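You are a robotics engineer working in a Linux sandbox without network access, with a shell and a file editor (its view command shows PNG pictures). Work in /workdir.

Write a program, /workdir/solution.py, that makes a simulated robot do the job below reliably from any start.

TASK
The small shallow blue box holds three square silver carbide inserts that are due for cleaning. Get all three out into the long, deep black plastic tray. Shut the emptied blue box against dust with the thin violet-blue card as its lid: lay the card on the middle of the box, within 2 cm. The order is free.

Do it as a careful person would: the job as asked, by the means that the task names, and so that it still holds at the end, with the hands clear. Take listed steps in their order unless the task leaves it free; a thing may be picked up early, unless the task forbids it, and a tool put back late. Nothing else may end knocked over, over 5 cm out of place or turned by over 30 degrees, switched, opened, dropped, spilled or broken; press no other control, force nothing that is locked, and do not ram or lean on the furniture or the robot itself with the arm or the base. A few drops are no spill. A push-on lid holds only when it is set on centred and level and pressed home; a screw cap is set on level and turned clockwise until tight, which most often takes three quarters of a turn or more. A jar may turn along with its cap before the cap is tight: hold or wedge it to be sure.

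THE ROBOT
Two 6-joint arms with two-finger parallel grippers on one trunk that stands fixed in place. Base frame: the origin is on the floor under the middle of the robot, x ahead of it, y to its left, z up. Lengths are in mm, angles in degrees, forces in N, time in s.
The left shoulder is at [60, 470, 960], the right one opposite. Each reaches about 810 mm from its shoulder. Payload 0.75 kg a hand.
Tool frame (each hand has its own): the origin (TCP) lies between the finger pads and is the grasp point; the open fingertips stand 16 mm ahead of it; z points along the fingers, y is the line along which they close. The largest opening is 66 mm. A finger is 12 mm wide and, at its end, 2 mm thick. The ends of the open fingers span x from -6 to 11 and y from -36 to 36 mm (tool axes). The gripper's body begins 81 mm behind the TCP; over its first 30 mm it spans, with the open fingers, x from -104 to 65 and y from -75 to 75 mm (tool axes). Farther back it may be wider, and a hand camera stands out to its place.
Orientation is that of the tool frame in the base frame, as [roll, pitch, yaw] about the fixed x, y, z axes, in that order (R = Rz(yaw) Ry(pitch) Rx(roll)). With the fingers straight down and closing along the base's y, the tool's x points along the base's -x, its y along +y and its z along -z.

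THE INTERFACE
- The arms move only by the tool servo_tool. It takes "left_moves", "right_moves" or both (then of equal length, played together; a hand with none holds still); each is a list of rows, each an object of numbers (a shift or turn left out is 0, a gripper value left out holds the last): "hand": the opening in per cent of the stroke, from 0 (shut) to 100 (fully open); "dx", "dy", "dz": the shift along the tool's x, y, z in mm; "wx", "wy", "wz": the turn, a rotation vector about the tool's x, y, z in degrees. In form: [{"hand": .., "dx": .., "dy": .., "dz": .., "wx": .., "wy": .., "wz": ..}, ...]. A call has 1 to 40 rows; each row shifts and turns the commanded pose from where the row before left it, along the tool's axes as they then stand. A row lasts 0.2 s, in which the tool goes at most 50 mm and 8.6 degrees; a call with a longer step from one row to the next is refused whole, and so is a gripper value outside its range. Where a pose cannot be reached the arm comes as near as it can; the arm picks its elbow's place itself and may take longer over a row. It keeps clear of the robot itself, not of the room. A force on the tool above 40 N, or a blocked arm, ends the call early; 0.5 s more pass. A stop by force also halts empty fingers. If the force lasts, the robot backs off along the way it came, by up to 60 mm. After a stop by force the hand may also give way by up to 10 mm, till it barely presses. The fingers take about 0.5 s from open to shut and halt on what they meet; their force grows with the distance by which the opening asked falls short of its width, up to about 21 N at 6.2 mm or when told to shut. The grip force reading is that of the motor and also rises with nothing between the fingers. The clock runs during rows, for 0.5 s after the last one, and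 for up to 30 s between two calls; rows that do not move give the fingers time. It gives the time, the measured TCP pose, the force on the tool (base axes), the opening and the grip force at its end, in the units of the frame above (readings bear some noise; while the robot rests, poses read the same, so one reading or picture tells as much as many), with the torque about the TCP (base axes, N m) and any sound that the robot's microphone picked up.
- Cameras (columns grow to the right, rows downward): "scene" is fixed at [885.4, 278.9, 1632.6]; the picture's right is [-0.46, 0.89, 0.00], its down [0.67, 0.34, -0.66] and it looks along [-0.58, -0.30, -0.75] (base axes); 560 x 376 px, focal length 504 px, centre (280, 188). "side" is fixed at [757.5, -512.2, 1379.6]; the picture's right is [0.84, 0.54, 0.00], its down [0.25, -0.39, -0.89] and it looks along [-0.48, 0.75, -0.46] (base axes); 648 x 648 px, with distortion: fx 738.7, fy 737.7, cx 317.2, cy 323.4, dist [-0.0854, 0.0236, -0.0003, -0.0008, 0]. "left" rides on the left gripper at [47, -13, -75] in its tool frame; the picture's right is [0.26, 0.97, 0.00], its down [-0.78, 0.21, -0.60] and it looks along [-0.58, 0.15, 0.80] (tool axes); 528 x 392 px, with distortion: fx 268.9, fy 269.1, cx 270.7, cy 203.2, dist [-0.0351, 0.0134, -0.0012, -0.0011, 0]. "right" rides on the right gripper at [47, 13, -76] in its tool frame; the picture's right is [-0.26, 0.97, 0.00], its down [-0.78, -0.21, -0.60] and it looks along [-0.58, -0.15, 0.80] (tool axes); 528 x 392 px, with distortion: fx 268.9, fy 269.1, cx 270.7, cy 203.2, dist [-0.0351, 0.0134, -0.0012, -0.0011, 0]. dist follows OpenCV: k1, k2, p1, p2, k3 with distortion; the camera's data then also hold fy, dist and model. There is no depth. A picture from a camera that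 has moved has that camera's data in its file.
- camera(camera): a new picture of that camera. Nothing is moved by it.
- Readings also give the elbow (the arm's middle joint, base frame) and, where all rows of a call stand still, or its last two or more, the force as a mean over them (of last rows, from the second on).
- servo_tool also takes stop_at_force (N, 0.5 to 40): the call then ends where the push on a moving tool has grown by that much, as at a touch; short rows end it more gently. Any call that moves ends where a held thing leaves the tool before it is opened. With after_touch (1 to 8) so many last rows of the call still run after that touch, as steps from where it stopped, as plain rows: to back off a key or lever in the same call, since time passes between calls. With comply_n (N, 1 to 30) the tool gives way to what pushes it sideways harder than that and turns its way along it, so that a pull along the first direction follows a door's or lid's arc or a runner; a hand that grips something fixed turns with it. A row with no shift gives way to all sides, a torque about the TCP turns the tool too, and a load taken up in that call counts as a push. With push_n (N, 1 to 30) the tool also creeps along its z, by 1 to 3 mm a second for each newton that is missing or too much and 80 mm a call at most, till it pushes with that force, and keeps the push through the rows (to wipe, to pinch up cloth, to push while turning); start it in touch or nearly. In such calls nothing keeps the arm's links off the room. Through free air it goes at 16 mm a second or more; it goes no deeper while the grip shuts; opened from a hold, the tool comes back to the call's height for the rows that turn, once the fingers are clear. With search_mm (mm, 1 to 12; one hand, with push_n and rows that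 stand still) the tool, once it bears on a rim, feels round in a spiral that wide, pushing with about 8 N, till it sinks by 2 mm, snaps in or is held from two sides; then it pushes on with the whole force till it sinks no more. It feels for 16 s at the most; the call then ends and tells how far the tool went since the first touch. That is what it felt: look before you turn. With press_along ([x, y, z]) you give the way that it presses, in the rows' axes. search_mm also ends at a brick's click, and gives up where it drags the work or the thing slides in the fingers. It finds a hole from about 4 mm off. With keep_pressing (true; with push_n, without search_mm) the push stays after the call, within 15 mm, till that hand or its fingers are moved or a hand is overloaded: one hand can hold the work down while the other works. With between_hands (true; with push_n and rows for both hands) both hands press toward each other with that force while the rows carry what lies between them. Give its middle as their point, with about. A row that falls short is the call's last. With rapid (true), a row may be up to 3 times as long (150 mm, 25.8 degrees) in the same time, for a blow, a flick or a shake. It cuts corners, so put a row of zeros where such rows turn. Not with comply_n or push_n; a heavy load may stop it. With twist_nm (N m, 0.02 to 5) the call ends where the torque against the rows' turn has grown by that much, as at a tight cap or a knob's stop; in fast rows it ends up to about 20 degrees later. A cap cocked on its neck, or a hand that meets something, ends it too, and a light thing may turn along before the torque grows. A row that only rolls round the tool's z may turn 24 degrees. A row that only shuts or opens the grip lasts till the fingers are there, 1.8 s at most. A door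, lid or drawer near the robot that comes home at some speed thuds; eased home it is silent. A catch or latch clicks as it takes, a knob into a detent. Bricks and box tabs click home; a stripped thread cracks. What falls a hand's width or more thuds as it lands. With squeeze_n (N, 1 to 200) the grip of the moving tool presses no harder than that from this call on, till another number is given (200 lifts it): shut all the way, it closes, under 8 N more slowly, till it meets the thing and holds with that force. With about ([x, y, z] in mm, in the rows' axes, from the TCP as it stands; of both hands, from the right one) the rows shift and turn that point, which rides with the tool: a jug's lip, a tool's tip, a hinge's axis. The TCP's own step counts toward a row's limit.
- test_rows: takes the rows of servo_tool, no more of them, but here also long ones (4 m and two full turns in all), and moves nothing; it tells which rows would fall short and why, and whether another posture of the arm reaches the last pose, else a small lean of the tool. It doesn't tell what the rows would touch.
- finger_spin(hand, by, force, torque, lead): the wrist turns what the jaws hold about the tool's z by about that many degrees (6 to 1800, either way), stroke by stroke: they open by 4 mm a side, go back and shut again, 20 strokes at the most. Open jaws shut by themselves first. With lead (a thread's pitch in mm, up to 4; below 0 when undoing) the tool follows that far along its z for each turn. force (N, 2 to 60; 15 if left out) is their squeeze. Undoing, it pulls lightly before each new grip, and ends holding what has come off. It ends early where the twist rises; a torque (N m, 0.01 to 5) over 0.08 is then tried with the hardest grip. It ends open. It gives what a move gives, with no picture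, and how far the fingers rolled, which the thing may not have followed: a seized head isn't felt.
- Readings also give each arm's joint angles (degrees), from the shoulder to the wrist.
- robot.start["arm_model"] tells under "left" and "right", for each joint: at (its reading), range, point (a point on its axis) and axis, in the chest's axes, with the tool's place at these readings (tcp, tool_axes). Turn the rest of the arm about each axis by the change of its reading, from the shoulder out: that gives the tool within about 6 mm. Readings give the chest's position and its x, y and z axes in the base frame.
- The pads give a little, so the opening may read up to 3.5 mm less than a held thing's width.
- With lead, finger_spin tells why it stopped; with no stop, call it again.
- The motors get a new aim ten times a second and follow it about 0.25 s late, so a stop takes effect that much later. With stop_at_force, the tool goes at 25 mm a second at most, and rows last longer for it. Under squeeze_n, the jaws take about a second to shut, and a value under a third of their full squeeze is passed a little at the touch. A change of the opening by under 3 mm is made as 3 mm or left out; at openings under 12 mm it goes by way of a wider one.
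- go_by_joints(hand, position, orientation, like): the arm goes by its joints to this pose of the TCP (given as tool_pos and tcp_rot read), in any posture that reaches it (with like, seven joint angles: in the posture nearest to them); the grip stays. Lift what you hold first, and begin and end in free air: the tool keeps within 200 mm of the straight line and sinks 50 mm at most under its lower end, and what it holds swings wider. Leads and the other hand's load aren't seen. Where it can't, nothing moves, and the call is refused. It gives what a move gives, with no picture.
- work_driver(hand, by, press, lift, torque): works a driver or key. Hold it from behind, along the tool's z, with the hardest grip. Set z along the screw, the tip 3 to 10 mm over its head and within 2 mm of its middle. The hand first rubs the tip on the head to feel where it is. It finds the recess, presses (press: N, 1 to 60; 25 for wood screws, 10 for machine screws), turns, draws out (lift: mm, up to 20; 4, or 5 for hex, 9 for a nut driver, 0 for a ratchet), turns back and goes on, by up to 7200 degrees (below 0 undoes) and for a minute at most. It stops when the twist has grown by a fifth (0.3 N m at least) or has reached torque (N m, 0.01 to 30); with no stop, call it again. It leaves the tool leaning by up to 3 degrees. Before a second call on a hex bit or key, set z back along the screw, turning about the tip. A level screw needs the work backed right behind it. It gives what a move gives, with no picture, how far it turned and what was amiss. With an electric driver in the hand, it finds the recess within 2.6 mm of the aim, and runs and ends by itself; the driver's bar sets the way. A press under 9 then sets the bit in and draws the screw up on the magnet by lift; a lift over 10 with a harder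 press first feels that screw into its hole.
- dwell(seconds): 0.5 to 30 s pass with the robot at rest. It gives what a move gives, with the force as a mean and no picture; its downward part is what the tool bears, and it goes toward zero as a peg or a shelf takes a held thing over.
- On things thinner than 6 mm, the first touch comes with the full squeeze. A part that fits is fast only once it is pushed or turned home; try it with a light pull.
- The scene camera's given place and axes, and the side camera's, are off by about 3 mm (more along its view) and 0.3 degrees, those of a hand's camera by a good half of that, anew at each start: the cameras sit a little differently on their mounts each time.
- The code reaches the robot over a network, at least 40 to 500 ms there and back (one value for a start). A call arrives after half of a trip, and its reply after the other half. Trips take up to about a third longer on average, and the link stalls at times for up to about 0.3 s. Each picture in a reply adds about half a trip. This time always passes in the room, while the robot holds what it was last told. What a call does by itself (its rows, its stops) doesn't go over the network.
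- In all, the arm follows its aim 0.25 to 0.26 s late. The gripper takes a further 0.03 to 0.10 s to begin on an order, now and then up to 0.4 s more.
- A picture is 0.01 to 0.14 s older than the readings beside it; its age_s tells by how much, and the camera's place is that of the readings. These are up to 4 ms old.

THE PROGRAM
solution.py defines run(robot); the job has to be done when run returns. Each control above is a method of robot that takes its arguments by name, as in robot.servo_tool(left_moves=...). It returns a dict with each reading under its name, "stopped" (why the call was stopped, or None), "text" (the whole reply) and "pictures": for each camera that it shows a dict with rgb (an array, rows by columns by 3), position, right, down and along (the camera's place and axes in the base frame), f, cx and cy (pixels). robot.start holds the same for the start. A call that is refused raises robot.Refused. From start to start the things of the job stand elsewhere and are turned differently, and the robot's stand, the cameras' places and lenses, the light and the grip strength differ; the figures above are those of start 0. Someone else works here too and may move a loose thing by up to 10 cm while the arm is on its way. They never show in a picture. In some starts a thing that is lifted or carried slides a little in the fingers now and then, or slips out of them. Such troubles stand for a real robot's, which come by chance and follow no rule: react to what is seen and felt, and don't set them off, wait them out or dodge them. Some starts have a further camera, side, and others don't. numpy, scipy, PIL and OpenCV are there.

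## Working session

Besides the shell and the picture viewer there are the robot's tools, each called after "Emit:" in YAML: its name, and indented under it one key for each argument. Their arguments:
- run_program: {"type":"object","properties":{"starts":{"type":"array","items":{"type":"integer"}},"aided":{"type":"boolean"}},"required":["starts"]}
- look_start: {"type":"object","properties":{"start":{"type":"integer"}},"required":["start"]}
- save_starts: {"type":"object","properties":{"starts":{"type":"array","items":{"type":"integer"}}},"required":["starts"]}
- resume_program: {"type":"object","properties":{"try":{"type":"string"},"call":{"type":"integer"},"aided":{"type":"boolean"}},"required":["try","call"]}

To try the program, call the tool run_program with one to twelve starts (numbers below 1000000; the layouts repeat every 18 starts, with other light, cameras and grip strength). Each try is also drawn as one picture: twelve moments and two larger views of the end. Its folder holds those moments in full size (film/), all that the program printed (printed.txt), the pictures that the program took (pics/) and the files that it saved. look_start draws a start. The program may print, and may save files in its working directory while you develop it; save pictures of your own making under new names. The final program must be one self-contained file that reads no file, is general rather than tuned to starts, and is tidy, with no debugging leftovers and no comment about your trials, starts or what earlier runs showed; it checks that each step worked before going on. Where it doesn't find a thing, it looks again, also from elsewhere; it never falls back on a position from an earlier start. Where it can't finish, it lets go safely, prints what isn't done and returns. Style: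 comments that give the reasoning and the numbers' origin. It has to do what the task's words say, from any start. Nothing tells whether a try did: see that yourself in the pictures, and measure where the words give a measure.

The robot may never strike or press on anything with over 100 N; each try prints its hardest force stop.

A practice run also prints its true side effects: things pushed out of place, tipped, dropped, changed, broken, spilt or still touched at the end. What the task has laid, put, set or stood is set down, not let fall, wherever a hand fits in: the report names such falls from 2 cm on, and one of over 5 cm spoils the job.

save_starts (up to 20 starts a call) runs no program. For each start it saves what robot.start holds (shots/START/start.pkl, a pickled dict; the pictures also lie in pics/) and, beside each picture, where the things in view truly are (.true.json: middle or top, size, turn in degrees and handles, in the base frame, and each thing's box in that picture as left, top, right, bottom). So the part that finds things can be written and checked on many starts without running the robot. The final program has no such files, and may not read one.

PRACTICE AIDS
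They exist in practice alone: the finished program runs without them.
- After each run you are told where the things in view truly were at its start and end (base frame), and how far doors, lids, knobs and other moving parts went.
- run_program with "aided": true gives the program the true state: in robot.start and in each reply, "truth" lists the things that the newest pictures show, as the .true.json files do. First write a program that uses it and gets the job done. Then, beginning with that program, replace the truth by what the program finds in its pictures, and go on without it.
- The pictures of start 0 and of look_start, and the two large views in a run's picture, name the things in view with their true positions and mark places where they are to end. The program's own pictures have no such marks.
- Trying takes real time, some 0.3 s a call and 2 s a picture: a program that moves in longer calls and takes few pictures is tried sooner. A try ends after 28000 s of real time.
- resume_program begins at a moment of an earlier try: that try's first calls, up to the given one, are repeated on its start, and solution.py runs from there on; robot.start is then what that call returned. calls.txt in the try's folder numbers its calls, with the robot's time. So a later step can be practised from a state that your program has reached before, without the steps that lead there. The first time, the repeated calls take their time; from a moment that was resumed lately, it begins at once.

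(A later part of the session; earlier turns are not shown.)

```bash
cd /workdir && cat src/b_vision.py
```

```text
# ---------------------------------------------------------------- the things

class Kind:
    """Outer measures of a thing, and the convex hull that gives its outline in a picture."""

    def __init__(self, name, length, width, height, corner, sides_show=True):
        self.name, self.length, self.width, self.height, self.corner = name, length, width, height, corner
        top = rounded_outline(length, width, corner, height)
        self.hull = np.vstack([top - sides_show * height * UP, top])
        self.rim = np.linspace(top, np.roll(top, 1, axis=0), 12).reshape(-1, 3)
        self.period = 90 if length == width else 180


# Measures of the things, with corner radii read off close-up pictures.
BOX = Kind("box", 85.0, 60.0, 16.0, 4.0)
TRAY = Kind("tray", 250.0, 108.0, 69.0, 16.0)
CARD = Kind("card", 96.0, 54.0, 4.0, 0.5)
INSERT = Kind("insert", 15.0, 15.0, 2.4, 0.1, sides_show=False)
WALL = 4.0          # the floors of box and tray are this thick, and their walls no thicker
ROUGH = 20.0        # a fixed camera and a hand's may differ by this much on a thing's place


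class Thing:
    """A thing standing level: the middle of its underside and the heading of its length."""

    def __init__(self, kind, foot, yaw, score=0.0):
        self.kind, self.foot, self.yaw, self.score = kind, np.array(foot, float), float(yaw), score

    def to_base(self, points):
        return np.asarray(points, float) @ turn(UP * self.yaw).T + self.foot

    def to_own(self, points):
        return (np.asarray(points, float) - self.foot) @ turn(UP * self.yaw)

    def corners(self):
        return self.to_base(self.kind.hull)

    def outside(self, points):
        """Level distance from the thing's outline; below 0 within it."""
        k = self.kind
        beyond = np.abs(self.to_own(points)[..., :2]) - [k.length / 2 - k.corner, k.width / 2 - k.corner]
        return np.linalg.norm(np.maximum(beyond, 0), axis=-1) + np.minimum(beyond.max(-1), 0) - k.corner

    def distance(self, other):
        return np.linalg.norm((self.foot - other.foot)[:2])

    def agrees_with(self, other):
        return self.distance(other) < ROUGH and abs(wrap(self.yaw - other.yaw, self.kind.period)) < 7

    def shifted(self, by):
        return Thing(self.kind, self.foot + by, self.yaw, self.score)

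    def at_height(self, z):
        return self.shifted(UP * (z - self.foot[2]))

    def turned_like(self, other):
        """The same thing, told by that one of its equal headings which is nearest to the other's."""
        return Thing(self.kind, self.foot, other.yaw + wrap(self.yaw - other.yaw, self.kind.period), self.score)

    def __repr__(self):
        return "%s at (%.1f, %.1f, %.1f), turned %.1f" % (self.kind.name, *self.foot, self.yaw)


# ---------------------------------------------------------------- seeing

class View:
    """A picture with its camera. `hidden` marks the pixels where something known stands in the way."""

    def __init__(self, picture):
        self.rgb = np.ascontiguousarray(picture["rgb"], np.uint8)
        self.position = np.array(picture["position"], float)
        axes = np.column_stack([picture["right"], picture["down"], picture["along"]])
        self.axes = Rotation.from_matrix(axes).as_matrix()
        self.focal = np.array([picture["f"], picture.get("fy", picture["f"])], float)
        self.centre = np.array([picture["cx"], picture["cy"]], float)
        self.dist = np.array(picture.get("dist", np.zeros(5)), float)
        self.smooth = cv2.GaussianBlur(self.rgb.astype(np.float32), (0, 0), 0.7)
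        self.hidden = np.zeros(self.rgb.shape[:2], np.uint8)

    def project(self, points):
        local = (np.asarray(points, float) - self.position) @ self.axes
        depth = np.maximum(local[..., 2], 1.0)
        x, y = local[..., 0] / depth, local[..., 1] / depth
        # The lens polynomial holds only within the picture, whose corners lie at r^2 = 1.7 at most.
        r2 = np.minimum(x * x + y * y, 2.0)
        k1, k2, p1, p2, k3 = self.dist
        gain = 1 + r2 * (k1 + r2 * (k2 + r2 * k3))
        xy = np.clip(x * y, -1, 1)
        u = x * gain + 2 * p1 * xy + p2 * (r2 + 2 * np.minimum(x * x, r2))
        v = y * gain + 2 * p2 * xy + p1 * (r2 + 2 * np.minimum(y * y, r2))
        return np.stack([u, v], -1) * self.focal + self.centre

    def hide(self, points, margin):
        """Mark the convex hull of these points, grown by a margin in pixels, as hidden."""
        hull = cv2.convexHull(np.clip(self.project(points), -30000, 30000).astype(np.int32))
        cv2.fillConvexPoly(self.hidden, hull, 1)
        cv2.polylines(self.hidden, [hull], True, 1, 2 * margin + 1)

    def shows(self, pixels):
        """Which of an array (rows, columns, 2) of pixel places are in the picture and not hidden."""
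        return sample((self.hidden == 0).astype(np.float32), pixels) > 0.99

    def evidence(self, kind):
        """For each pixel: 1 has the thing's colour, -1 has not, 0 may be something in front of it."""
        hue, saturation, value = cv2.split(cv2.cvtColor(self.smooth, cv2.COLOR_RGB2HSV))
        # Under the room's lights the box has a hue of 212 to 217 degrees and the card of 236 to 261.
        blue = (hue > 195) & (hue < 226) & (saturation > 0.27) & (value > 35)
        violet = (hue > 228) & (hue < 285) & (saturation > 0.13) & (value > 60)
        # The tray and the robot mostly have a quarter of the bench's brightness. The tray's floor, lit
        # by the bench, reaches 0.6 of it, as shadows do. Only dark wood has a saturation over 0.55.
        share = value / np.percentile(value, 98)
        dark = (share < 0.62) & ~blue & ~violet
        if kind is TRAY:
            votes = np.where(dark & (saturation * value < 0.5 * value + 3), np.clip((0.55 - share) / 0.15, 0, 1), -1.0)
        else:
            votes = np.where(dark, 0.0, -1.0)
            patches = cv2.morphologyEx((blue if kind is BOX else violet).astype(np.uint8), cv2.MORPH_OPEN, np.ones((3, 3)))
            # Filling each patch's hull counts the inserts as part of the box.
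            for contour in cv2.findContours(patches, cv2.RETR_EXTERNAL, cv2.CHAIN_APPROX_SIMPLE)[0]:
                cv2.fillConvexPoly(votes, cv2.convexHull(contour), 1.0)
        return (votes * (self.hidden == 0)).astype(np.float32)

    def contrast(self, kind, ground=None, log=False):
        """A grey picture in which a thing is bright against its ground: the box, the tray or (None) the bench.

        On the log scale, in per cent, a contrast is the same in the hand's shadow and at any exposure.
        """
        if kind is TRAY:
            # Brightness tells the rim from shadows on the bench, and colour from dark wood beside it.
            value = self.smooth.max(2)
            value = np.where(self.evidence(TRAY) >= 0, value, np.maximum(value, 0.6 * np.percentile(value, 98)))
            return cv2.GaussianBlur(-100 * np.log(value + 10), (0, 0), 0.7)
        if kind is CARD and ground is BOX:
            return 50 * cv2.GaussianBlur(self.evidence(CARD), (0, 0), 0.7)
        red, _, blue = cv2.split(100 * np.log(self.smooth + 10) if log else self.smooth)
        if ground is TRAY:
            return blue
        return red - blue / 2 if ground is BOX else blue - red


def sample(image, pixels):
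    """Values of an image at an array (rows, columns, 2) of pixel places; 0 outside it."""
    return cv2.remap(image, np.clip(pixels, -9000, 9000).astype(np.float32), None, cv2.INTER_LINEAR)


def level_grid(middle, reach, step):
    """Points of a level square grid round a middle; x grows with the column and y with the row."""
    ticks = step * np.arange(-np.ceil(reach / step), np.ceil(reach / step) + 1)
    x, y = np.meshgrid(ticks, ticks)
    return np.stack([x, y, 0 * x], -1) + middle


def stencils(kind, yaw, step, band, hole=0.0):
    """Weights for the mean over a thing's footprint, and for the mean over a band round it."""
    grid = level_grid(np.zeros(3), np.hypot(kind.length, kind.width) / 2 + band, step)
    distance = Thing(kind, np.zeros(3), yaw).outside(grid)
    inner = np.clip(0.5 - distance / step, 0, 1)
    ring = np.clip(0.5 + (band - distance) / step, 0, 1) - inner
    inner *= np.linalg.norm(grid, axis=-1) >= hole
    return inner / inner.sum(), ring / ring.sum()


def footprint_votes(views, kind, grid):
    """The pictures' evidence that each grid point lies under a thing.

    That is so only if both the point and the one at the thing's height fall within its outline, so
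    the lesser vote of the two levels gives the footprint without any smear from perspective.
    """
    votes = 0
    for view in views:
        evidence = view.evidence(kind)
        votes += np.minimum(*(sample(evidence, view.project(grid + UP * h)) for h in (0, kind.height)))
    return np.clip(votes, -1, 1)


def locate(views, guess, reach, swing=90):
    """The best fit of a thing within `reach` and `swing` degrees of a guess; its score is the share seen."""
    kind = guess.kind
    step = kind.width / 30
    grid = level_grid(guess.foot, reach + 0.75 * kind.length, step)
    allowed = (np.abs(grid - guess.foot).max(-1) <= reach).astype(np.uint8)
    votes = footprint_votes(views, kind, grid)
    # The thing's colour may occur round it, but another colour can't on it: that counts the more.
    inside, around = np.minimum(votes, 2.5 * votes), np.maximum(votes, 0)
    # Where only a part shows, many places fit alike; a slight pull then keeps the guess.
    pull = 0.03 * np.linalg.norm(grid - guess.foot, axis=-1) / reach

    def best_at(yaw):
        inner, ring = stencils(kind, yaw, step, 5 * step)
        scores = cv2.filter2D(inside, -1, inner) - cv2.filter2D(around, -1, ring) - pull
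        _, score, _, (column, row) = cv2.minMaxLoc(scores, allowed)
        return Thing(kind, grid[row, column], yaw, score)

    best = lambda yaws: max(map(best_at, yaws), key=lambda thing: thing.score)
    rough = best(guess.yaw + np.arange(-90, 90, 10)).yaw if swing > 10 else guess.yaw
    return best(rough + np.linspace(-1, 1, 9) * min(swing, 6))


def contradicted(view, thing):
    """The share of a thing's visible footprint, its border left out, where another colour shows."""
    grid = level_grid(thing.foot, 0.6 * thing.kind.length, thing.kind.width / 30)
    votes = footprint_votes([view], thing.kind, grid)[thing.outside(grid) < -0.06 * thing.kind.width]
    return (votes < -0.5).sum() / max((np.abs(votes) > 0.5).sum(), 1)


def find_edges(image, pixels, normals, reach):
    """From each pixel, the steepest fall of the image along its normal: its place and its height."""
    offsets = np.arange(-reach, reach + 0.01, 0.25)
    line = pixels[:, None] + normals[:, None] * offsets[None, :, None]
    fall = sample(image, line - normals[:, None]) - sample(image, line + normals[:, None])
    peak = fall.max(1)
    # The centroid of the peak's upper part places the edge to about a tenth of a pixel.
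    weight = np.maximum(fall - 0.6 * peak[:, None], 0) * (np.abs(offsets - offsets[fall.argmax(1), None]) < 2)
    shift = (weight * offsets).sum(1) / np.maximum(weight.sum(1), 1e-6)
    return pixels + normals * shift[:, None], peak


def fit_edges(project, start, spread, guess, edges, normals):
    """Parameters that bring projected points onto their edges, held to `start` within `spread`."""
    x = guess.copy()
    misfit = lambda values: ((project(values) - edges) * normals).sum(1)
    for _ in range(5):
        error = misfit(x)
        slope = np.column_stack([(misfit(x + d) - error) / 0.01 for d in 0.01 * np.eye(len(x))])
        # Cauchy weights drop false edges. Neighbouring points share their errors, so each is
        # trusted to a pixel only.
        weight = 1 / (1 + (error / max(0.4, 1.5 * np.median(np.abs(error)))) ** 2)
        normal = slope.T @ (slope * weight[:, None]) + np.diag(spread ** -2.0)
        x -= np.linalg.solve(normal, slope.T @ (weight * error) + (x - start) / spread ** 2)
    return x, np.abs(misfit(x))


def edge_normals(view, points, ahead):
    """Normals in the picture of edges that run from each point toward the one ahead of it."""
    along = view.project(ahead) - view.project(points)
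    return along[:, ::-1] * [1, -1] / np.maximum(np.linalg.norm(along, axis=1, keepdims=True), 1e-9)


def outline_points(view, corners):
    """Points about 3 px apart along the outline of a convex body, with outward normals in the picture."""
    pixels = view.project(corners)
    ring = cv2.convexHull(pixels.astype(np.float32), returnPoints=False).ravel()
    points, ahead = [np.zeros((0, 3))], [np.zeros((0, 3))]
    for a, b in zip(ring, np.roll(ring, -1)):
        length = np.linalg.norm(pixels[b] - pixels[a])
        if length > 8:
            shares = np.linspace(0, 1, min(int(length / 3), 150) + 2)[1:-1, None]
            points.append(corners[a] + shares * (corners[b] - corners[a]))
            ahead.append(points[-1] + 0.001 * (corners[b] - corners[a]))
    return np.vstack(points), edge_normals(view, np.vstack(points), np.vstack(ahead))


# A fit is believed when this share of the visible outline lies on edges.
GOOD_FIT = 0.6


def refine(view, thing, pivot, place=30.0, height=0.01, tilt=0.01, reaches=(10, 6, 3, 2), ground=None):
    """Fit a thing's outline to its edges in one picture, held to the guess within the given spreads.

    The thing stands level, so any tilt that the fit needs is an error in the hand's read
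    orientation. Returns the thing, whose score is the share of its visible outline that was found,
    and the turn about the pivot that puts the view right.
    """
    image = view.contrast(thing.kind, ground)
    start = np.r_[thing.foot, thing.yaw, 0, 0]
    spread = np.array([place, place, height, place / 2, tilt, tilt])

    def as_seen(x, own):
        return (Thing(thing.kind, x[:3], x[3]).to_base(own) - pivot) @ turn([x[4], x[5], 0]) + pivot

    x = start.copy()
    for reach in reaches:
        points, normals = outline_points(view, as_seen(x, thing.kind.hull))
        if len(points) < 12:
            break
        own = Thing(thing.kind, x[:3], x[3]).to_own((points - pivot) @ turn([x[4], x[5], 0]).T + pivot)
        edges, fall = find_edges(image, view.project(points), normals, reach)
        visible = view.shows(edges[:, None] + normals[:, None] * [[-3], [3]]).all(1)
        use = visible & (fall > 8)
        if use.sum() < 12:
            break
        x, error = fit_edges(lambda v: view.project(as_seen(v, own[use])), start, spread, x, edges[use], normals[use])
    else:
        # Inserts show whole; of the larger things a part will do.
        least = 0.8 if thing.kind is INSERT else 0.1 if thing.kind is TRAY else 0.35
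        share = (error < reaches[-1] / 2).sum() / max(visible.sum(), least * len(points))
        return Thing(thing.kind, x[:3], x[3], share), turn([x[4], x[5], 0])
    return Thing(thing.kind, thing.foot, thing.yaw), np.eye(3)


def fit_insert(view, guess, ground):
    """An insert's place from the edges of its upper face; the guess, with no score, where these don't fit.

    Its sides are bevelled, so upside down it shows a face of 13 mm. The fit takes that for a greater
    distance, and is then brought back along the line of sight.
    """
    fitted, _ = refine(view, guess, view.position, height=40.0, reaches=(5, 3, 2), ground=ground)
    eye = view.position - INSERT.height * UP
    scale = (guess.foot[2] - eye[2]) / (fitted.foot[2] - eye[2])
    insert = Thing(INSERT, eye + scale * (fitted.foot - eye), fitted.yaw, fitted.score)
    dbg('        scale %.2f' % scale)  # DEV
    if fitted.score > GOOD_FIT and 0.75 < scale < 1.15 and insert.distance(guess) < 4:
        return insert
    return Thing(INSERT, guess.foot, guess.yaw)


# An insert stands out by about 70 % in the box or the tray and 25 % on the bench; over a third of that must show.
LEAST_CONTRAST = {BOX: 25, TRAY: 25, None: 9}


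def find_inserts(view, ground, middle, reach):
    """The inserts within reach of a middle, on the floor of the box or the tray or (ground None) on the bench."""
    kind = ground and ground.kind
    step = 0.75
    grid = level_grid(middle, reach + INSERT.length, step)
    pixels = view.project(grid + UP * INSERT.height)
    seen = view.shows(pixels)
    if ground:
        seen &= ground.outside(grid) < -WALL / 2
    allowed = seen & (np.abs(grid - middle).max(-1) <= reach)
    if not allowed.any():
        return []
    image = sample(view.contrast(INSERT, kind, log=True), pixels)
    blank = np.median(image[seen])
    image[~seen] = blank
    # The stencils leave out the countersunk hole, 9 mm across, through which the ground shows.
    weights = {yaw: np.subtract(*stencils(INSERT, yaw, step, 2.0, 4.5)) for yaw in range(0, 90, 10)}

    def best_at(yaw):
        _, score, _, (column, row) = cv2.minMaxLoc(cv2.filter2D(image, -1, weights[yaw]), allowed.astype(np.uint8))
        return Thing(INSERT, grid[row, column], yaw, score)

    found = []
    for _ in range(8):
        best = max(map(best_at, weights), key=lambda thing: thing.score)
        if best.score < LEAST_CONTRAST[kind]:
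            break
        # Inserts may touch: blanking this one lets its neighbour stand out.
        image[best.outside(grid) < 0.5] = blank
        allowed &= best.outside(grid) > 4
        insert = fit_insert(view, best, kind)
        dbg('      cand', best, round(best.score), '->', insert.foot, round(insert.yaw), round(insert.score, 2))  # DEV
        # Whatever isn't blue in the box is an insert, even if it lies aslant and its outline doesn't fit.
        if insert.score > GOOD_FIT or kind is BOX:
            found.append(insert)
    return found


def fit_tray(view, guess):
    """The tray's rim in a view from above it, near a guess.

    Shadows and dark things beside the rim make false edges, and a single fit may settle on them.
    Only the true place fits on both sides at once, so the best of several starts is taken.
    """
    rough = locate([view], guess, 30, 6)
    starts = [Thing(TRAY, rough.to_base([0, side, 0]), guess.yaw + swing) for side in (0, 5, -5) for swing in (0, 3, -3)]
    fits = [refine(view, start, view.position, place=5.0, reaches=(12, 7, 4, 3))[0] for start in starts]
    return max(fits, key=lambda fit: fit.score)
```

```bash
cd /workdir && cat src/c_finger.py src/e_plan.py; cat dev/wrap.py dev/show.sh dev/pic.py dev/replay.py build.sh; ls dev runs
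```

```text
# ---------------------------------------------------------------- the gripper

# Three edges of a fingertip that the hand camera sees against the work, triangulated from its
# pictures at several openings. Tool frame, with y counted outward from half the opening.
TIP_EDGES = np.array([[[7.8, 0.0, 16.0], [-2.0, 0.0, 16.0]],
                      [[-2.0, 0.0, 16.0], [-12.8, 3.0, -14.0]],
                      [[13.8, 15.2, -14.0], [7.8, 2.05, 16.0]]])
# The finger's corners at its tip, its knee and its root, in the same frame.
FINGER = np.array([[[7.8, 0, 16], [-2, 0, 16], [-2, 2, 16], [7.8, 2, 16]],
                   [[17, 4, -28], [-18, 4, -28], [-18, 21, -28], [17, 21, -28]],
                   [[27, 4, -52], [-27, 4, -52], [-27, 27, -52], [27, 27, -52]]], float)
# The finger's slide and the rail behind it, which fill the lower corners of the hand camera's pictures.
SLIDE = np.array([[22, 45, -45], [-90, 20, -60], [-90, 120, -60], [0, 120, -45]], float)

# The middle between the two fingertips' ends: the point by which the hand is steered.
TIP = np.array([2.9, 0.0, 16.0])
TIP_HALF_WIDTH = 4.9
STROKE = 66.0
# The undersides of the gripper's rail, its middle, the camera and the housing opposite, within the
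# given envelope (x from -104 to 65, y within 75): x from, x to, half width, z.
BODY_PARTS = ((-25, 25, 75, -78), (-30, 30, 50, -78), (40, 65, 25, -70), (-104, -30, 22, -81))
BODY = np.vstack([np.linspace(a, b, 2 + int(np.abs(np.subtract(a, b)).max() / 6))
                  for low, high, half, z in BODY_PARTS
                  for a, b in pairwise([(low, half, z), (high, half, z), (high, -half, z), (low, -half, z), (low, half, z)])]) - TIP


def on_finger(points, opening, side):
    """Tool-frame places of finger points, for the finger on the tool's +y (side 1) or -y (side -1)."""
    return (points + [0, opening / 2, 0]) * [1, side, 1]


@cache
def finger_points(opening):
    """Points on the fingers' surface, from TIP along the tool's axes, close enough to check clearances."""
    rings = [FINGER[0] + share * (FINGER[1] - FINGER[0]) for share in (0, 0.05, 0.15, 0.27, 0.4, 0.6, 0.8)]
    rings += [FINGER[1] + share * (FINGER[2] - FINGER[1]) for share in (0, 0.25, 0.5, 0.75, 1)]
    rings += [FINGER[2] - [0, 0, back] for back in (8, 16)]
    rings = np.array(rings)
    finger = np.vstack([rings, (rings + np.roll(rings, 1, axis=1)) / 2]).reshape(-1, 3)
    return np.vstack([on_finger(finger, opening, -1), on_finger(finger, opening, 1)]) - TIP


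def tip_edge_points(opening):
    """Points along the tip edges of both fingers, each with a second one a little farther along."""
    shares = np.linspace(0.12, 0.88, 10)[:, None]
    points, ahead = [], []
    for side in (-1, 1):
        for a, b in on_finger(TIP_EDGES, opening, side):
            points.append(a + shares * (b - a))
            ahead.append(points[-1] + 0.01 * side * (b - a))
    return np.vstack(points), np.vstack(ahead)


def calibrate(view, opening):
    """Shift and turn a view, given in the tool frame, till the fingertips lie on their edges.

    Returns the share of edge points that fit, on the finger where it is lower.
    """
    image = -view.smooth.max(2)
    points, ahead = tip_edge_points(opening)
    normals = -edge_normals(view, points, ahead)
    # The mount is known to about 2 mm, which is 6 px: first find the best shift within 15 px.
    shifts = level_grid(np.zeros(3), 15, 1).reshape(-1, 1, 3)[..., :2]
    pixels = view.project(points) + shifts
    fall = sample(image, pixels - 2 * normals) - sample(image, pixels + 2 * normals)
    shift = shifts[np.clip(fall, -50, 50).sum(1).argmax()]
    moved = lambda x, p: (p - view.position - x[:3]) @ turn(x[3:]) + view.position
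    x = np.zeros(6)
    for reach in (6, 3, 2):
        edges, height = find_edges(image, view.project(moved(x, points)) + shift, normals, reach)
        use, shift = height > 15, 0
        if use.sum() < 20:
            return 0.0
        x, error = fit_edges(lambda v: view.project(moved(v, points[use])), np.zeros(6),
                             np.array([4, 4, 4, 0.2, 0.2, 0.2]), x, edges[use], normals[use])
    view.position, view.axes = view.position + x[:3], turn(x[3:]) @ view.axes
    use[use] = error < 0.7
    return use.reshape(2, -1).mean(1).min()


# ---------------------------------------------------------------- planning

# Room that the gripper should keep from each thing: its measuring error and the arm's, together.
MARGIN = {TRAY: 6.0, BOX: 3.0, CARD: 3.0, INSERT: 3.5}
LEANS = (0, 5, -5, 10, -10, 15, -15, 20, -20, 25, -25, 30, -30)


class Hold:
    """How the hand stands to a thing, its fingertips down on the level of the thing's underside.

    It is turned from the thing's length, leaned about the closing line (so that both fingers still
    reach the floor), rolled about the tool's x, and shifted along the tool's x and y.
    """

    def __init__(self, opening, turned, lean, roll=0.0, shift=(0.0, 0.0), cost=0.0):
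        self.opening, self.turned, self.lean, self.roll, self.shift = opening, turned, lean, roll, shift
        self.cost = cost + 0.003 * lean ** 2
        self.shortfall, self.blocker = 0.0, None

    def pose(self, thing):
        yaw = thing.yaw + self.turned
        x, y = heading(yaw), heading(yaw - 90)
        rise = TIP_HALF_WIDTH * abs(np.sin(np.radians(self.lean))) + self.opening / 2 * abs(np.sin(np.radians(self.roll)))
        return Pose(thing.foot + self.shift[0] * x + self.shift[1] * y + rise * UP, yaw, self.lean * y + self.roll * x)

    def __repr__(self):  # DEV
        return 'hold(op %g turn %g lean %g roll %g shift %s cost %.1f short %.1f %s)' % (self.opening, self.turned, self.lean, self.roll, np.round(self.shift, 1), self.cost, self.shortfall, self.blocker and self.blocker.kind.name)  # DEV


def clearance(pose, points, thing, walls_only=False):
    """Least distance from a thing to points that ride with the hand.

    Fingers that reach into the box or the tray must stay within its walls. The gripper's body may
    stand out over them, and there only the walls themselves count.
    """
    points = pose.to_base(points)
    beside = thing.outside(points)
    if thing.kind in (BOX, TRAY) and thing.outside(pose.tip) < 0:
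        beside = np.maximum(beside, -beside - WALL) if walls_only else -beside - WALL
    above = points[:, 2] - thing.foot[2] - thing.kind.height
    return np.where((beside > 0) & (above > 0), np.hypot(beside, above), np.maximum(beside, above)).min()


def best_hold(arm, thing, holds, obstacles):
    """The cheapest hold that the arm reaches, a millimetre of missing room costing 1. None if it reaches none."""
    best, twist = None, arm.twist(arm.pose())
    for hold in sorted(holds, key=lambda hold: hold.cost):
        if best and hold.cost > best.cost:
            break
        pose = hold.pose(thing)
        spare = arm.spare(pose.shifted(10 * UP))
        # A nearly straight elbow is hard to steer, and a long turn of the wrist is a detour.
        hold.cost += 0.06 * max(30 - spare, 0) + 0.01 * abs(arm.twist(pose) - twist)
        if spare < 0 or (best and hold.cost > best.cost):
            continue
        for other in obstacles:
            missing = MARGIN[other.kind] - clearance(pose, finger_points(hold.opening), other)
            if other.kind is TRAY:
                missing = max(missing, MARGIN[TRAY] - clearance(pose, BODY, other, walls_only=True))
            hold.cost += max(missing, 0)
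            if missing > hold.shortfall:
                hold.shortfall, hold.blocker = missing, other
        if (not best or hold.cost < best.cost) and arm.reaches(pose):
            best = hold
    return best


def insert_holds():
    """Ways to pinch an insert, with 4 mm beside each finger or, in a tight spot, 2.5."""
    for opening, turned, lean, roll, shift in product((23, 20), (0, 90, 180, 270), LEANS, (0, 3, -3), (0, 2, -2, 4, -4)):
        # A leaned finger bears with its lower corner, about 1 mm from its middle for each 7 degrees.
        yield Hold(opening, turned, lean, roll, (shift + lean / 7, 0), 0.12 * shift ** 2 + 0.3 * (23 - opening) + 0.3 * abs(roll))


def drop_holds(taken, here, lean_now):
    """Ways to reach the tray's floor, at least 22 mm from the `taken` places along it and not far from `here`.

    For more reach the hand may also roll, about where it passes the rim.
    """
    for along, turned, lean, roll, side in product(range(-96, 97, 8), (0, 180), LEANS, (0, 7, -7, 14, -14, 20, -20), (0, 5, -5)):
        gap = min((abs(along - place) for place in taken), default=np.inf)
        if gap > 22:
            shift = (along if turned == 0 else -along, side - (TRAY.height - WALL) * np.tan(np.radians(roll)))
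            # At the lean at which it was taken, the insert lands flat.
            cost = 0.008 * abs(along - here) + 0.05 * abs(side) + 0.04 * abs(lean - lean_now) + 0.008 * roll ** 2
            yield Hold(INSERT.width + 7, turned, lean, roll, shift, cost + 0.05 * max(32 - gap, 0))


def card_holds(lean, opening):
    """The card is too long for the jaws, so it is taken across its width, at its middle."""
    return [Hold(opening, turned, lean, shift=(lean / 10, 0)) for turned in (0, 180)]


def low_route(start, goal, points, tray):
    """Poses that carry these points (tool axes) from start to goal at low height, round the tray.

    None if no way with one corner keeps clear.
    """
    def room(a, b):
        shares = np.linspace(0, 1, 2 + int(a.distance(b) / 15))
        return min(clearance(a.toward(b, share), points, tray) for share in shares)

    needed = min(12.0, room(start, start) - 1, room(goal, goal) - 1)
    middle = (start.tip + goal.tip) / 2
    corners = [Pose(tip, goal.yaw, goal.tilt) for tip in level_grid(middle, 120, 15).reshape(-1, 3)]
    corners.sort(key=lambda corner: corner.distance(start) + corner.distance(goal))
    return next(([corner, goal] for corner in corners if min(room(start, corner), room(corner, goal)) >= needed), None)


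# ---- development wrapper
import pickle, traceback
np.set_printoptions(suppress=True, linewidth=200, precision=1)
LOG = []
class Spy:
    def __init__(self, robot):
        self._r = robot; self.start = robot.start; self.Refused = robot.Refused; LOG.append(('start', None, robot.start))
    def __getattr__(self, name):
        f = getattr(self._r, name)
        def call(**k):
            r = f(**k)
            LOG.append(('servo', (k.get('left_moves') or k.get('right_moves'), k), r) if name == 'servo_tool' else (name, k.get('camera'), r))
            if r.get('stopped'): print('   STOPPED', len(LOG) - 1, r['stopped'])
            snd = [l for l in r['text'].split('\n') if 'sound' in l or 'heard' in l]
            if snd: print('   SOUND', len(LOG) - 1, snd)
            return r
        return call
def dbg(*a): print('[%d]' % (len(LOG) - 1), *a)
_run = run
def run(robot):
    try:
        _run(Spy(robot))
    finally:
        pickle.dump(LOG, open('log.pkl', 'wb'))
#!/bin/bash
# brief view of a run's print-out
for d in "$@"; do echo "=== $d"; grep -v -E 'cand |lower z|  fit |hover' $d/printed.txt | cut -c1-190; done
# pic.py run idx idx ... : montage of the pictures at these log indices
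import sys,pickle,cv2,numpy as np
sys.path.insert(0,'/workdir/dev'); from mont import mont
log=pickle.load(open(sys.argv[1]+'/log.pkl','rb')); ims=[]
for a in sys.argv[2:]:
    i=int(a); n,c,r=log[i]
    while n!='camera': i+=1; n,c,r=log[i]
    im=np.ascontiguousarray(r['pictures'][c]['rgb'][...,::-1]); cv2.putText(im,'%d %s'%(i,c),(5,18),0,0.55,(0,255,255),1); ims.append(im)
mont(ims,'/tmp/m.png',min(3,len(ims)),(392,528))
exec(open('/workdir/dev/lib.py').read())
def hand_views(run,side,skew=None):
    """yield (index, arm, view) for each hand picture of a log"""
    log=pickle.load(open(run+'/log.pkl','rb'))
    class R:
        start=log[0][2]
        def camera(self,camera): return self.cur
    r=R(); arm=Arm(r,side)
    if skew is not None: arm.skew=turn(skew)
    for i,(n,a,rep) in enumerate(log):
        if n in('servo','go_by_joints'): arm.read(rep)
        if n=='camera' and a==side:
            r.cur=rep; yield i,arm,arm.look(arm.opening<50 or arm.opening>56 or i<5)
#!/bin/bash
# ./build.sh dev | final | <extra files>
cd /workdir; S="src/a_head.py src/b_vision.py src/c_finger.py src/d_arm.py src/e_plan.py src/f_job.py"
if [ "$1" = final ]; then cat $S | grep -v '# DEV$' > solution.py
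elif [ "$1" = dev ]; then cat $S dev/wrap.py > solution.py
else cat $S "$@" dev/wrap.py > solution.py; fi
python3 -m py_compile solution.py; date
dev:
base.py
col.py
exp1.py
exp2.py
exp3.py
exp4.py
kin.py
lags.py
lay.py
lib.py
mont.py
pic.py
replay.py
show.sh
t1.py
t2.py
t3.py
t4.py
tau.py
ti.py
tl.py
tplan.py
tt1.py
tv1.py
tv2.py
wrap.py

runs:
002_start1
003_start0
004_start1
005_start1
006_start1
006_start2
007_start0
007_start17
007_start3
007_start5
009_start0
009_start16
009_start4
009_start5
009_start6
009_start8
```

```bash
cd /workdir && dev/show.sh runs/009_start16 | tail -90
```

```text
[177]     in hand card at (434.2, -29.3, 911.4), turned -95.6 0.79 vs card at (434.2, -29.2, 913.3), turned -95.5 [0.1 0.1 0. ]
[179]   lid err [-0.   0.3  5. ] [-19.8   2.1   0. ]
[194]     at box card at (434.8, -32.3, 901.5), turned -95.8 0.91/0.75 [-7.9  6.5  0. ]
[194] lid card at (434.8, -32.3, 901.5), turned -95.8 box at (436.5, -29.8, 882.6), turned -95.9 -0.0 10.2
[194] take card at (434.8, -32.3, 901.5), turned -95.8 hold(op 64 turn 0 lean 20 roll 0 shift [2. 0.] cost 2.9 short 0.0 None)
[197]     at box card at (438.4, -29.8, 897.5), turned -96.4 0.79/0.75 [ 2.4 -1.5  0. ]
[199]     at box card at (438.0, -30.4, 897.2), turned -96.7 0.91/0.88 [ 0.3 -1.7  0. ]
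[201]     at box card at (438.0, -30.3, 896.9), turned -96.7 0.94/0.97 [ 0.3 -1.   0. ]
[204]     at box card at (437.7, -30.1, 896.8), turned -96.8 0.93/0.97 [ 0.5 -0.5  0. ]
[204]   down: off [-0.8  1.   3.2] tilt [0.4 0.5 0. ]
[205]   grip 59.4
Trying again: the card isn't in the fingers
[210]     at box card at (433.7, -31.8, 900.2), turned -97.5 0.92/0.82 [-1.   5.6  0. ]
[210] lid card at (433.7, -31.8, 900.2), turned -97.5 box at (434.5, -33.8, 882.6), turned -97.4 -0.02 5.7
[210] take card at (433.7, -31.8, 900.2), turned -97.5 hold(op 64 turn 0 lean 20 roll 0 shift [2. 0.] cost 2.9 short 0.0 None)
[214]     at box card at (436.5, -29.6, 898.2), turned -97.2 0.82/0.69 [ 3.3 -2.2  0. ]
[216]     at box card at (436.4, -30.0, 897.5), turned -97.1 0.89/0.71 [ 2.  -2.1  0. ]
[221]     at box card at (436.1, -30.2, 896.9), turned -97.1 0.90/0.75 [ 1.2 -1.2  0. ]
[227]     at box card at (435.9, -30.2, 897.1), turned -97.1 0.92/0.74 [ 0.6 -1.6  0. ]
[227]   down: off [-0.6 -0.7 -0.8] tilt [0.4 0.4 0. ]
[228]   grip 59.4
Trying again: the card isn't in the fingers
[233]     at box card at (434.5, -32.6, 900.7), turned -97.5 0.91/0.75 [-5.9  6.1  0. ]
[233] lid card at (434.5, -32.6, 900.7), turned -97.5 box at (436.5, -29.8, 882.6), turned -97.4 -0.03 8.5
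[233] take card at (434.5, -32.6, 900.7), turned -97.5 hold(op 64 turn 0 lean 20 roll 0 shift [2. 0.] cost 3.0 short 0.0 None)
[236]     at box card at (436.9, -29.7, 898.4), turned -97.7 0.84/0.69 [ 3.7 -2.7  0. ]
[238]     at box card at (436.8, -29.9, 897.9), turned -97.7 0.89/0.68 [ 3.2 -2.2  0. ]
[243]     at box card at (436.6, -30.2, 897.1), turned -97.6 0.90/0.76 [ 1.6 -1.2  0. ]
[249]     at box card at (436.8, -30.2, 897.1), turned -97.7 0.92/0.72 [ 0.8 -1.9  0. ]
[249]   down: off [0.3 0.9 0.5] tilt [0.5 0.4 0. ]
[250]   grip 59.5
Trying again: the card isn't in the fingers
[255]     at box card at (433.2, -32.3, 901.5), turned -97.3 0.91/0.78 [-9.4  4.2  0. ]
[255] lid card at (433.2, -32.3, 901.5), turned -97.3 box at (434.5, -29.8, 882.6), turned -97.4 -0.03 10.3
[255] take card at (433.2, -32.3, 901.5), turned -97.3 hold(op 64 turn 0 lean 20 roll 0 shift [2. 0.] cost 3.0 short 0.0 None)
[259]     at box card at (435.7, -30.2, 897.8), turned -97.6 0.80/0.90 [ 2.5 -2.   0. ]
[262]     at box card at (435.6, -30.0, 897.6), turned -97.5 0.92/0.84 [ 2.  -2.5  0. ]
[264]     at box card at (435.6, -30.0, 897.8), turned -97.7 0.90/0.77 [ 1.8 -3.   0. ]
[270]     at box card at (435.6, -30.0, 897.8), turned -97.8 0.90/0.59 [ 2.3 -2.4  0. ]
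Trying again: the card is no longer under the hand
[273]     at box card at (433.0, -32.8, 901.0), turned -97.5 0.91/0.74 [-8.8  4.6  0. ]
[273] lid card at (433.0, -32.8, 901.0), turned -97.5 box at (434.5, -29.8, 882.6), turned -97.4 -0.03 9.9
[273] take card at (433.0, -32.8, 901.0), turned -97.5 hold(op 64 turn 0 lean 20 roll 0 shift [2. 0.] cost 3.0 short 0.0 None)
[277]     at box card at (436.1, -29.9, 897.9), turned -97.6 0.79/0.88 [ 2.8 -2.   0. ]
[279]     at box card at (435.7, -30.0, 897.4), turned -97.5 0.89/0.81 [ 1.9 -2.5  0. ]
[285]     at box card at (435.6, -30.0, 897.8), turned -97.7 0.90/0.72 [ 2.1 -2.8  0. ]
[288]     at box card at (435.1, -31.5, 898.7), turned -97.8 0.88/0.85 [ 1.8 -0.3  0. ]
[288]   down: off [-3.4  2.6  0.4] tilt [0.7 0.6 0. ]
[289]   grip 53.5
[290] route [array([462.4, 161.5, 913.6]), array([552.7, 173.2, 913.6])] hold(op 61 turn 0 lean 20 roll 0 shift [2. 0.] cost 1.4 short 0.0 None)
[293]     in hand card at (550.7, 171.1, 915.3), turned -95.7 1.0 vs card at (551.2, 174.2, 916.4), turned -95.8 [2.1 1.2 0. ]
[295]   lid err [-0.5 -1.  14.4] [-17.8   3.2   0. ]
[296]     in hand card at (552.5, 174.2, 893.7), turned -96.1 1.0 vs card at (552.9, 177.3, 894.8), turned -95.9 [2.  0.9 0. ]
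[297]   lid err [0.3 0.3 6.8] [-17.9   2.9   0. ]
[307] card plan hold(op 64 turn 0 lean 20 roll 0 shift [2. 0.] cost 1.5 short 0.0 None) hold(op 61 turn 0 lean 20 roll 0 shift [2. 0.] cost 2.5 short 0.0 None)
[307] take card at (549.9, 175.0, 879.2), turned -95.9 hold(op 64 turn 0 lean 20 roll 0 shift [2. 0.] cost 1.5 short 0.0 None)
[323]   down: off [ 0.3 -0.6 -7.7] tilt [-0.1 -0.2  0. ]
[324]   grip 0.1
Trying again: the card isn't in the fingers
[331] card plan hold(op 64 turn 0 lean 20 roll 0 shift [2. 0.] cost 1.5 short 0.0 None) hold(op 61 turn 0 lean 20 roll 0 shift [2. 0.] cost 2.6 short 0.0 None)
[331] take card at (549.7, 174.8, 879.4), turned -96.0 hold(op 64 turn 0 lean 20 roll 0 shift [2. 0.] cost 1.5 short 0.0 None)
[343]   down: off [-0.2  0.8 -1.9] tilt [0.1 0.4 0. ]
[344]   grip 53.5
[345] route [array([458.4, 161.4, 913.1]), array([425.7, -31.4, 913.1])] hold(op 61 turn 0 lean 20 roll 0 shift [2. 0.] cost 2.6 short 0.0 None)
[350]     box below box at (424.0, -23.4, 882.1), turned -95.4 0.15
[351]     in hand card at (425.4, -30.0, 906.8), turned -96.8 0.75 vs card at (425.5, -29.7, 908.7), turned -96.9 [0.1 0.3 0. ]
[352]   lid err [-0.7  0.4 13.7] [-19.8   2.8   0. ]
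[353]     in hand card at (425.2, -29.1, 911.8), turned -96.9 0.76 vs card at (425.4, -28.7, 913.7), turned -96.9 [0.1 0.3 0. ]
[358]   lid err [ 1.  -0.3 10.4] [-19.8   2.7   0. ]
[368]     at box card at (426.7, -33.1, 900.6), turned -96.9 0.90/0.79 [-2.8  7.8  0. ]
[368] lid card at (426.7, -33.1, 900.6), turned -96.9 box at (428.0, -29.4, 882.1), turned -98.4 -0.0 8.3
[368] take card at (426.7, -33.1, 900.6), turned -96.9 hold(op 64 turn 0 lean 20 roll 0 shift [2. 0.] cost 2.7 short 0.0 None)
[372]     at box card at (430.1, -30.9, 897.5), turned -96.9 0.81/0.90 [ 2.  -2.1  0. ]
[374]     at box card at (429.8, -31.0, 896.9), turned -97.1 0.93/0.93 [ 0.4 -1.3  0. ]
[377]     at box card at (429.6, -30.8, 896.9), turned -97.0 0.94/1.00 [ 0.9 -0.1  0. ]
[380]     at box card at (429.0, -30.8, 896.8), turned -97.1 0.93/0.99 [ 0.7 -0.6  0. ]
[380]   down: off [0.8 0.6 0.5] tilt [0.5 0.5 0. ]
[381]   grip 59.2
Trying again: the card isn't in the fingers
[386]     at box card at (425.5, -33.1, 899.9), turned -96.9 0.91/0.87 [-2.5  6.5  0. ]
[386] lid card at (425.5, -33.1, 899.9), turned -96.9 box at (426.0, -29.4, 882.1), turned -98.4 -0.01 7.0
[386] take card at (425.5, -33.1, 899.9), turned -96.9 hold(op 64 turn 0 lean 20 roll 0 shift [2. 0.] cost 2.7 short 0.0 None)
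[389]     at box card at (428.5, -31.0, 897.9), turned -97.1 0.82/0.76 [ 2.8 -2.4  0. ]
[391]     at box card at (428.3, -31.0, 897.7), turned -97.0 0.91/0.87 [ 1.7 -2.7  0. ]
[395]     at box card at (428.0, -31.3, 897.3), turned -97.3 0.91/0.86 [ 0.3 -1.9  0. ]
[406]     at box card at (427.8, -31.2, 896.8), turned -97.1 0.92/0.96 [ 0.6 -1.4  0. ]
[406]   down: off [-0.2 -1.  -1.3] tilt [0.4 0.3 0. ]
[407]   grip 59.4
Trying again: the card isn't in the fingers
Not done: the box isn't seen to be shut with the card
```

```bash
cd /workdir && dev/show.sh runs/009_start8 | tail -60; dev/show.sh runs/009_start5 | tail -90
```

```text
[77]         scale 1.04
[77] take insert at (336.8, -7.3, 884.6), turned -0.9 hold(op 23 turn 180 lean 0 roll 0 shift [0. 0.] cost 0.9 short 0.0 None)
[81]         scale 1.05
[86]         scale 1.04
[90]         scale 1.04
[90]   down: off [ 1.5 -2.6 -1.5] tilt [-0.8  0.6  0. ]
[91]   grip 14.1
[93] drop hold(op 22 turn 180 lean 10 roll -7 shift [-16.   8.] cost 2.2 short 0.0 None) [462.7 -50.4 882.9]
[95]     tray tray at (450.1, -36.5, 880.4), turned -87.6 0.88 wrong 0.04
[95]         scale 1.05
[95]     in tray [insert at (454.8, -116.2, 884.4), turned 4.0] 2
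[107]     tray tray at (452.4, -35.6, 880.4), turned -87.1 0.77 wrong 0.07
[107]         scale 1.06
[107]         scale 1.06
[107]         scale 1.06
[107]     in tray [insert at (456.4, -51.5, 884.4), turned 2.9, insert at (453.4, -115.4, 884.4), turned 3.3, insert at (452.7, -87.1, 884.4), turned 5.0] 3
[111]     tray tray at (452.9, -36.5, 880.5), turned -88.0 0.82 wrong 0.08
[111]         scale 1.05
[111]         scale 1.05
[111]         scale 1.06
[111]     in tray [insert at (457.3, -52.0, 884.5), turned 3.1, insert at (453.6, -87.7, 884.5), turned 4.6, insert at (454.2, -116.1, 884.5), turned 3.7] 3
[118]     tray tray at (457.9, -39.0, 876.2), turned -85.0 0.75 wrong 0.04
[118]         scale 1.05
[118]     in tray [insert at (460.2, -50.8, 880.2), turned 6.1] 3
[120] card plan hold(op 64 turn 0 lean 10 roll 0 shift [1. 0.] cost 0.4 short 0.0 None) hold(op 61 turn 0 lean 10 roll 0 shift [1. 0.] cost 0.3 short 0.0 None)
[120] take card at (332.3, 179.0, 875.5), turned -88.4 hold(op 64 turn 0 lean 10 roll 0 shift [1. 0.] cost 0.4 short 0.0 None)
[137]   down: off [ 0.9  0.3 -1.4] tilt [0.7 0.3 0. ]
[138]   grip 53.5
[139] route [array([333.6,  76. , 906.9]), array([338.2, -24.5, 906.9])] hold(op 61 turn 0 lean 10 roll 0 shift [1. 0.] cost 0.5 short 0.0 None)
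[144]     box below box at (336.2, -19.5, 875.9), turned -87.8 0.21
[145]     in hand card at (338.0, -22.1, 905.5), turned -87.6 1.0 vs card at (338.2, -23.0, 906.9), turned -87.6 [0.8 0.5 0. ]
[146]   lid err [ 0.6 -0.3 14. ] [-9.2  0.1  0. ]
[147]     in hand card at (338.8, -23.9, 906.0), turned -87.8 1.0 vs card at (339.0, -24.7, 907.4), turned -87.7 [0.8 0.5 0. ]
[148]   lid err [-0.   0.6  8.8] [-9.2  0.1  0. ]
[157]     at box card at (342.3, -23.7, 896.0), turned -87.4 0.92/0.92 [5.4 1.8 0. ]
[157] lid card at (342.3, -23.7, 896.0), turned -87.4 box at (338.2, -23.5, 875.9), turned -87.8 -0.0 5.7
[157] take card at (342.3, -23.7, 896.0), turned -87.4 hold(op 64 turn 0 lean 5 roll 0 shift [0.5 0. ] cost 3.1 short 1.8 tray)
[164]     at box card at (340.9, -22.8, 893.1), turned -87.0 0.83/0.96 [1.5 0.8 0. ]
[167]     at box card at (340.6, -22.5, 892.5), turned -87.3 0.90/0.98 [1.1 0.9 0. ]
[173]     at box card at (340.7, -22.2, 892.6), turned -87.4 0.91/0.97 [0.9 0.9 0. ]
[173]   down: off [-1.1 -0.6 -0.7] tilt [0.6 0.3 0. ]
[174]   grip 53.5
[175] route [array([337.1,  32.8, 906.9]), array([332.4, 178.5, 906.9])] hold(op 61 turn 0 lean 5 roll 0 shift [0.5 0. ] cost 0.2 short 0.0 None)
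[178]     in hand card at (332.7, 178.8, 909.9), turned -88.5 1.0 vs card at (332.9, 179.9, 910.3), turned -88.2 [1.  1.8 0. ]
[180]   lid err [-0.8  0.8 12.5] [-4.   1.6  0. ]
[181]     in hand card at (331.6, 179.8, 888.1), turned -88.4 1.0 vs card at (331.7, 180.9, 888.5), turned -88.0 [1.  1.8 0. ]
[182]   lid err [0.2 0.2 8.8] [-4.   1.7  0. ]
[191] card plan hold(op 64 turn 0 lean 10 roll 0 shift [1. 0.] cost 0.4 short 0.0 None) hold(op 61 turn 0 lean 10 roll 0 shift [1. 0.] cost 0.4 short 0.0 None)
[191] take card at (333.7, 180.3, 876.3), turned -87.4 hold(op 64 turn 0 lean 10 roll 0 shift [1. 0.] cost 0.4 short 0.0 None)
[206]   down: off [-1.1 -0.8 -1.5] tilt [0.5 0.5 0. ]
[207]   grip 53.5
[208] route [array([335.9,  31.6, 907.1]), array([339.7, -25.3, 907.1])] hold(op 61 turn 0 lean 10 roll 0 shift [1. 0.] cost 0.6 short 0.0 None)
[213]     box below box at (335.6, -20.3, 876.1), turned -88.8 0.19
[214]     in hand card at (339.8, -25.4, 903.2), turned -87.5 1.0 vs card at (339.9, -24.2, 904.7), turned -87.3 [0.6 0.5 0. ]
[215]   lid err [-0.1 -0.5 13.2] [-9.4 -0.   0. ]
[216]     in hand card at (339.6, -24.8, 905.3), turned -87.3 1.0 vs card at (339.7, -23.7, 906.7), turned -87.2 [0.6 0.5 0. ]
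[218]   lid err [-0.6 -1.   7.3] [-9.4  0.   0. ]
[227]     at box card at (343.2, -25.6, 893.9), turned -87.2 0.93/0.97 [2.4 1.9 0. ]
[227] lid card at (343.2, -25.6, 893.9), turned -87.2 box at (343.6, -22.3, 876.1), turned -88.8 -0.01 3.0
The inserts lie in the tray and the card lies on the box.
=== runs/009_start5
[4] survey tray at (561.6, 111.6, 880.0), turned -85.5 0.8
[4] survey box at (440.0, 28.0, 880.0), turned -91.5 0.6
[4] survey card at (459.0, 176.4, 880.0), turned -88.5 0.69
[10]     tray tray at (562.2, 110.9, 880.5), turned -86.1 0.81 wrong 0.00
[10]     in tray [] 0
[12]         scale 1.03
[12]         scale 1.03
[12]         scale 1.03
[12] take insert at (438.7, 30.0, 884.9), turned -0.8 hold(op 23 turn 270 lean 15 roll 0 shift [2.1 0. ] cost 0.7 short 0.0 None)
[16]         scale 1.03
[16]         scale 1.02
[16]         scale 1.03
[20]         scale 1.03
[20]         scale 1.02
[20]         scale 1.02
[26]         scale 1.03
[26]         scale 1.03
[26]         scale 1.02
[26]   down: off [-0.9  0.6 -0.9] tilt [0.3 0.1 0. ]
[27]   grip 14.0
[29] drop hold(op 22 turn 0 lean 10 roll 7 shift [-64.  -8.] cost 2.2 short 0.0 None) [565.8 175.3 882.7]
[31]     tray tray at (561.4, 110.3, 880.9), turned -85.8 0.99 wrong 0.00
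[31]     in tray [] 0
[43]     tray tray at (561.7, 108.8, 880.9), turned -86.3 0.70 wrong 0.04
[43]         scale 1.03
[43]     in tray [insert at (562.7, 176.4, 884.9), turned 5.1] 1
[45]         scale 1.03
[45]         scale 1.03
[45] take insert at (437.5, 4.5, 884.6), turned -1.0 hold(op 23 turn 270 lean 20 roll 0 shift [2.9 0. ] cost 1.2 short 0.0 None)
[50]         scale 1.03
[53]         scale 1.03
[58]         scale 1.03
[58]   down: off [-1.7  1.4 -1. ] tilt [0.3 0.6 0. ]
[59]   grip 14.0
[61] drop hold(op 22 turn 0 lean 15 roll 7 shift [-32.  -8.] cost 2.8 short 0.0 None) [567.6 141.2 883.5]
[63]     tray tray at (560.3, 109.8, 881.4), turned -84.6 0.70 wrong 0.00
[63]     in tray [] 1
   STOPPED 69 stopped in row 3 (left hand): the held thing left the tool; the commanded pose is now the measured one
Trying again: a move was stopped: stopped in row 3 (left hand): the held thing left the tool; the commanded pose is now the measured one
[76]         scale 1.03
[76] take insert at (440.0, 44.8, 884.5), turned -0.8 hold(op 20 turn 270 lean 10 roll 0 shift [1.4 0. ] cost 1.2 short 0.0 None)
[80]         scale 1.03
[86]         scale 1.03
[92]         scale 1.02
[92]   down: off [ 0.   0.7 -0.6] tilt [0.3 0.4 0. ]
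[93]   grip 14.3
[95] drop hold(op 22 turn 0 lean 15 roll 7 shift [-32.  -8.] cost 2.2 short 0.0 None) [565.2 142.4 884. ]
[97]     tray tray at (555.4, 110.1, 880.6), turned -84.1 0.69 wrong 0.01
[97]     in tray [] 1
[115]     tray tray at (557.3, 108.9, 880.6), turned -86.0 0.75 wrong 0.06
[115]         scale 1.04
[115]         scale 1.04
[115]         scale 1.03
[115]     in tray [insert at (559.2, 176.1, 884.6), turned 5.3, insert at (550.7, 141.6, 884.6), turned 6.6, insert at (559.9, 141.4, 884.6), turned 5.2] 2
[120]     tray tray at (556.8, 108.7, 880.6), turned -86.2 0.72 wrong 0.07
[120]         scale 1.03
[120]         scale 1.03
[120]         scale 1.02
[120]     in tray [insert at (558.6, 176.2, 884.6), turned 5.1, insert at (550.1, 141.7, 884.6), turned 6.8, insert at (559.6, 141.4, 884.6), turned 6.7] 2
[122]     tray tray at (557.6, 109.7, 880.6), turned -85.6 0.75 wrong 0.05
[122]         scale 1.05
[122]         scale 1.04
[122]     in tray [insert at (559.6, 176.7, 884.6), turned 5.8, insert at (551.1, 142.1, 884.6), turned 7.1] 2
[124]     tray tray at (555.8, 110.1, 880.6), turned -86.0 0.80 wrong 0.04
[124]         scale 1.07
[124]         scale 1.06
[124]     in tray [insert at (560.3, 177.0, 884.6), turned 5.3, insert at (551.8, 142.3, 884.6), turned 7.0] 2
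[126]     tray tray at (556.4, 108.5, 880.6), turned -86.4 0.71 wrong 0.08
[126]         scale 1.03
[126]         scale 1.02
[126]         scale 1.03
[126]     in tray [insert at (558.6, 176.2, 884.6), turned 5.1, insert at (550.0, 141.7, 884.6), turned 6.6, insert at (559.5, 141.3, 884.6), turned 7.0] 2
[148] card plan hold(op 64 turn 180 lean 15 roll 0 shift [1.5 0. ] cost 21.3 short 18.7 tray) hold(op 61 turn 0 lean 15 roll 0 shift [1.5 0. ] cost 0.7 short 0.0 None)
[148] make room card at (455.9, 178.0, 879.5), turned -90.8 tray at (556.4, 108.5, 880.6), turned -86.4 [-24.6  -1.6   0. ] hold(op 0 turn 0 lean 0 roll 0 shift [0 0] cost 0.1 short 0.0 None
[163] card plan hold(op 64 turn 180 lean 15 roll 0 shift [1.5 0. ] cost 2.6 short 0.0 None) hold(op 61 turn 0 lean 15 roll 0 shift [1.5 0. ] cost 0.7 short 0.0 None)
[163] take card at (433.1, 175.7, 879.0), turned -90.8 hold(op 64 turn 180 lean 15 roll 0 shift [1.5 0. ] cost 2.6 short 0.0 None)
[178]   down: off [ 1.2 -0.  -1.4] tilt [ 0.7  0.3 -0. ]
[179]   grip 53.7
[180] route [array([435. , 161.6, 911.8]), array([433.9,  26.4, 911.8])] hold(op 61 turn 0 lean 15 roll 0 shift [1.5 0. ] cost 2.6 short 0.0 None)
[185]     box below box at (435.9, 27.9, 880.8), turned -92.1 0.2
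[186]     in hand card at (432.1, 28.2, 908.5), turned -90.6 0.77 vs card at (432.2, 26.8, 909.8), turned -90.5 [-0.5  0.3  0. ]
[187]   lid err [-0.3 -0.2 14.2] [-15.5   0.4   0. ]
[188]     in hand card at (433.7, 27.7, 911.1), turned -90.4 0.79 vs card at (433.7, 26.2, 912.3), turned -90.3 [-0.2  0.2  0. ]
[189]   lid err [0.3 0.1 6.4] [-15.2   0.4   0. ]
[197]     at box card at (437.7, 28.7, 898.1), turned -91.1 0.93/0.92 [3.5 1.3 0. ]
[197] lid card at (437.7, 28.7, 898.1), turned -91.1 box at (439.9, 27.9, 880.8), turned -90.6 -0.01 3.7
Not done: only 2 of the 3 inserts were seen in the tray
```

```bash
cd /workdir && python3 dev/pic.py runs/009_start16 194 197 204 233 368 380
```

```text
(no output)
```

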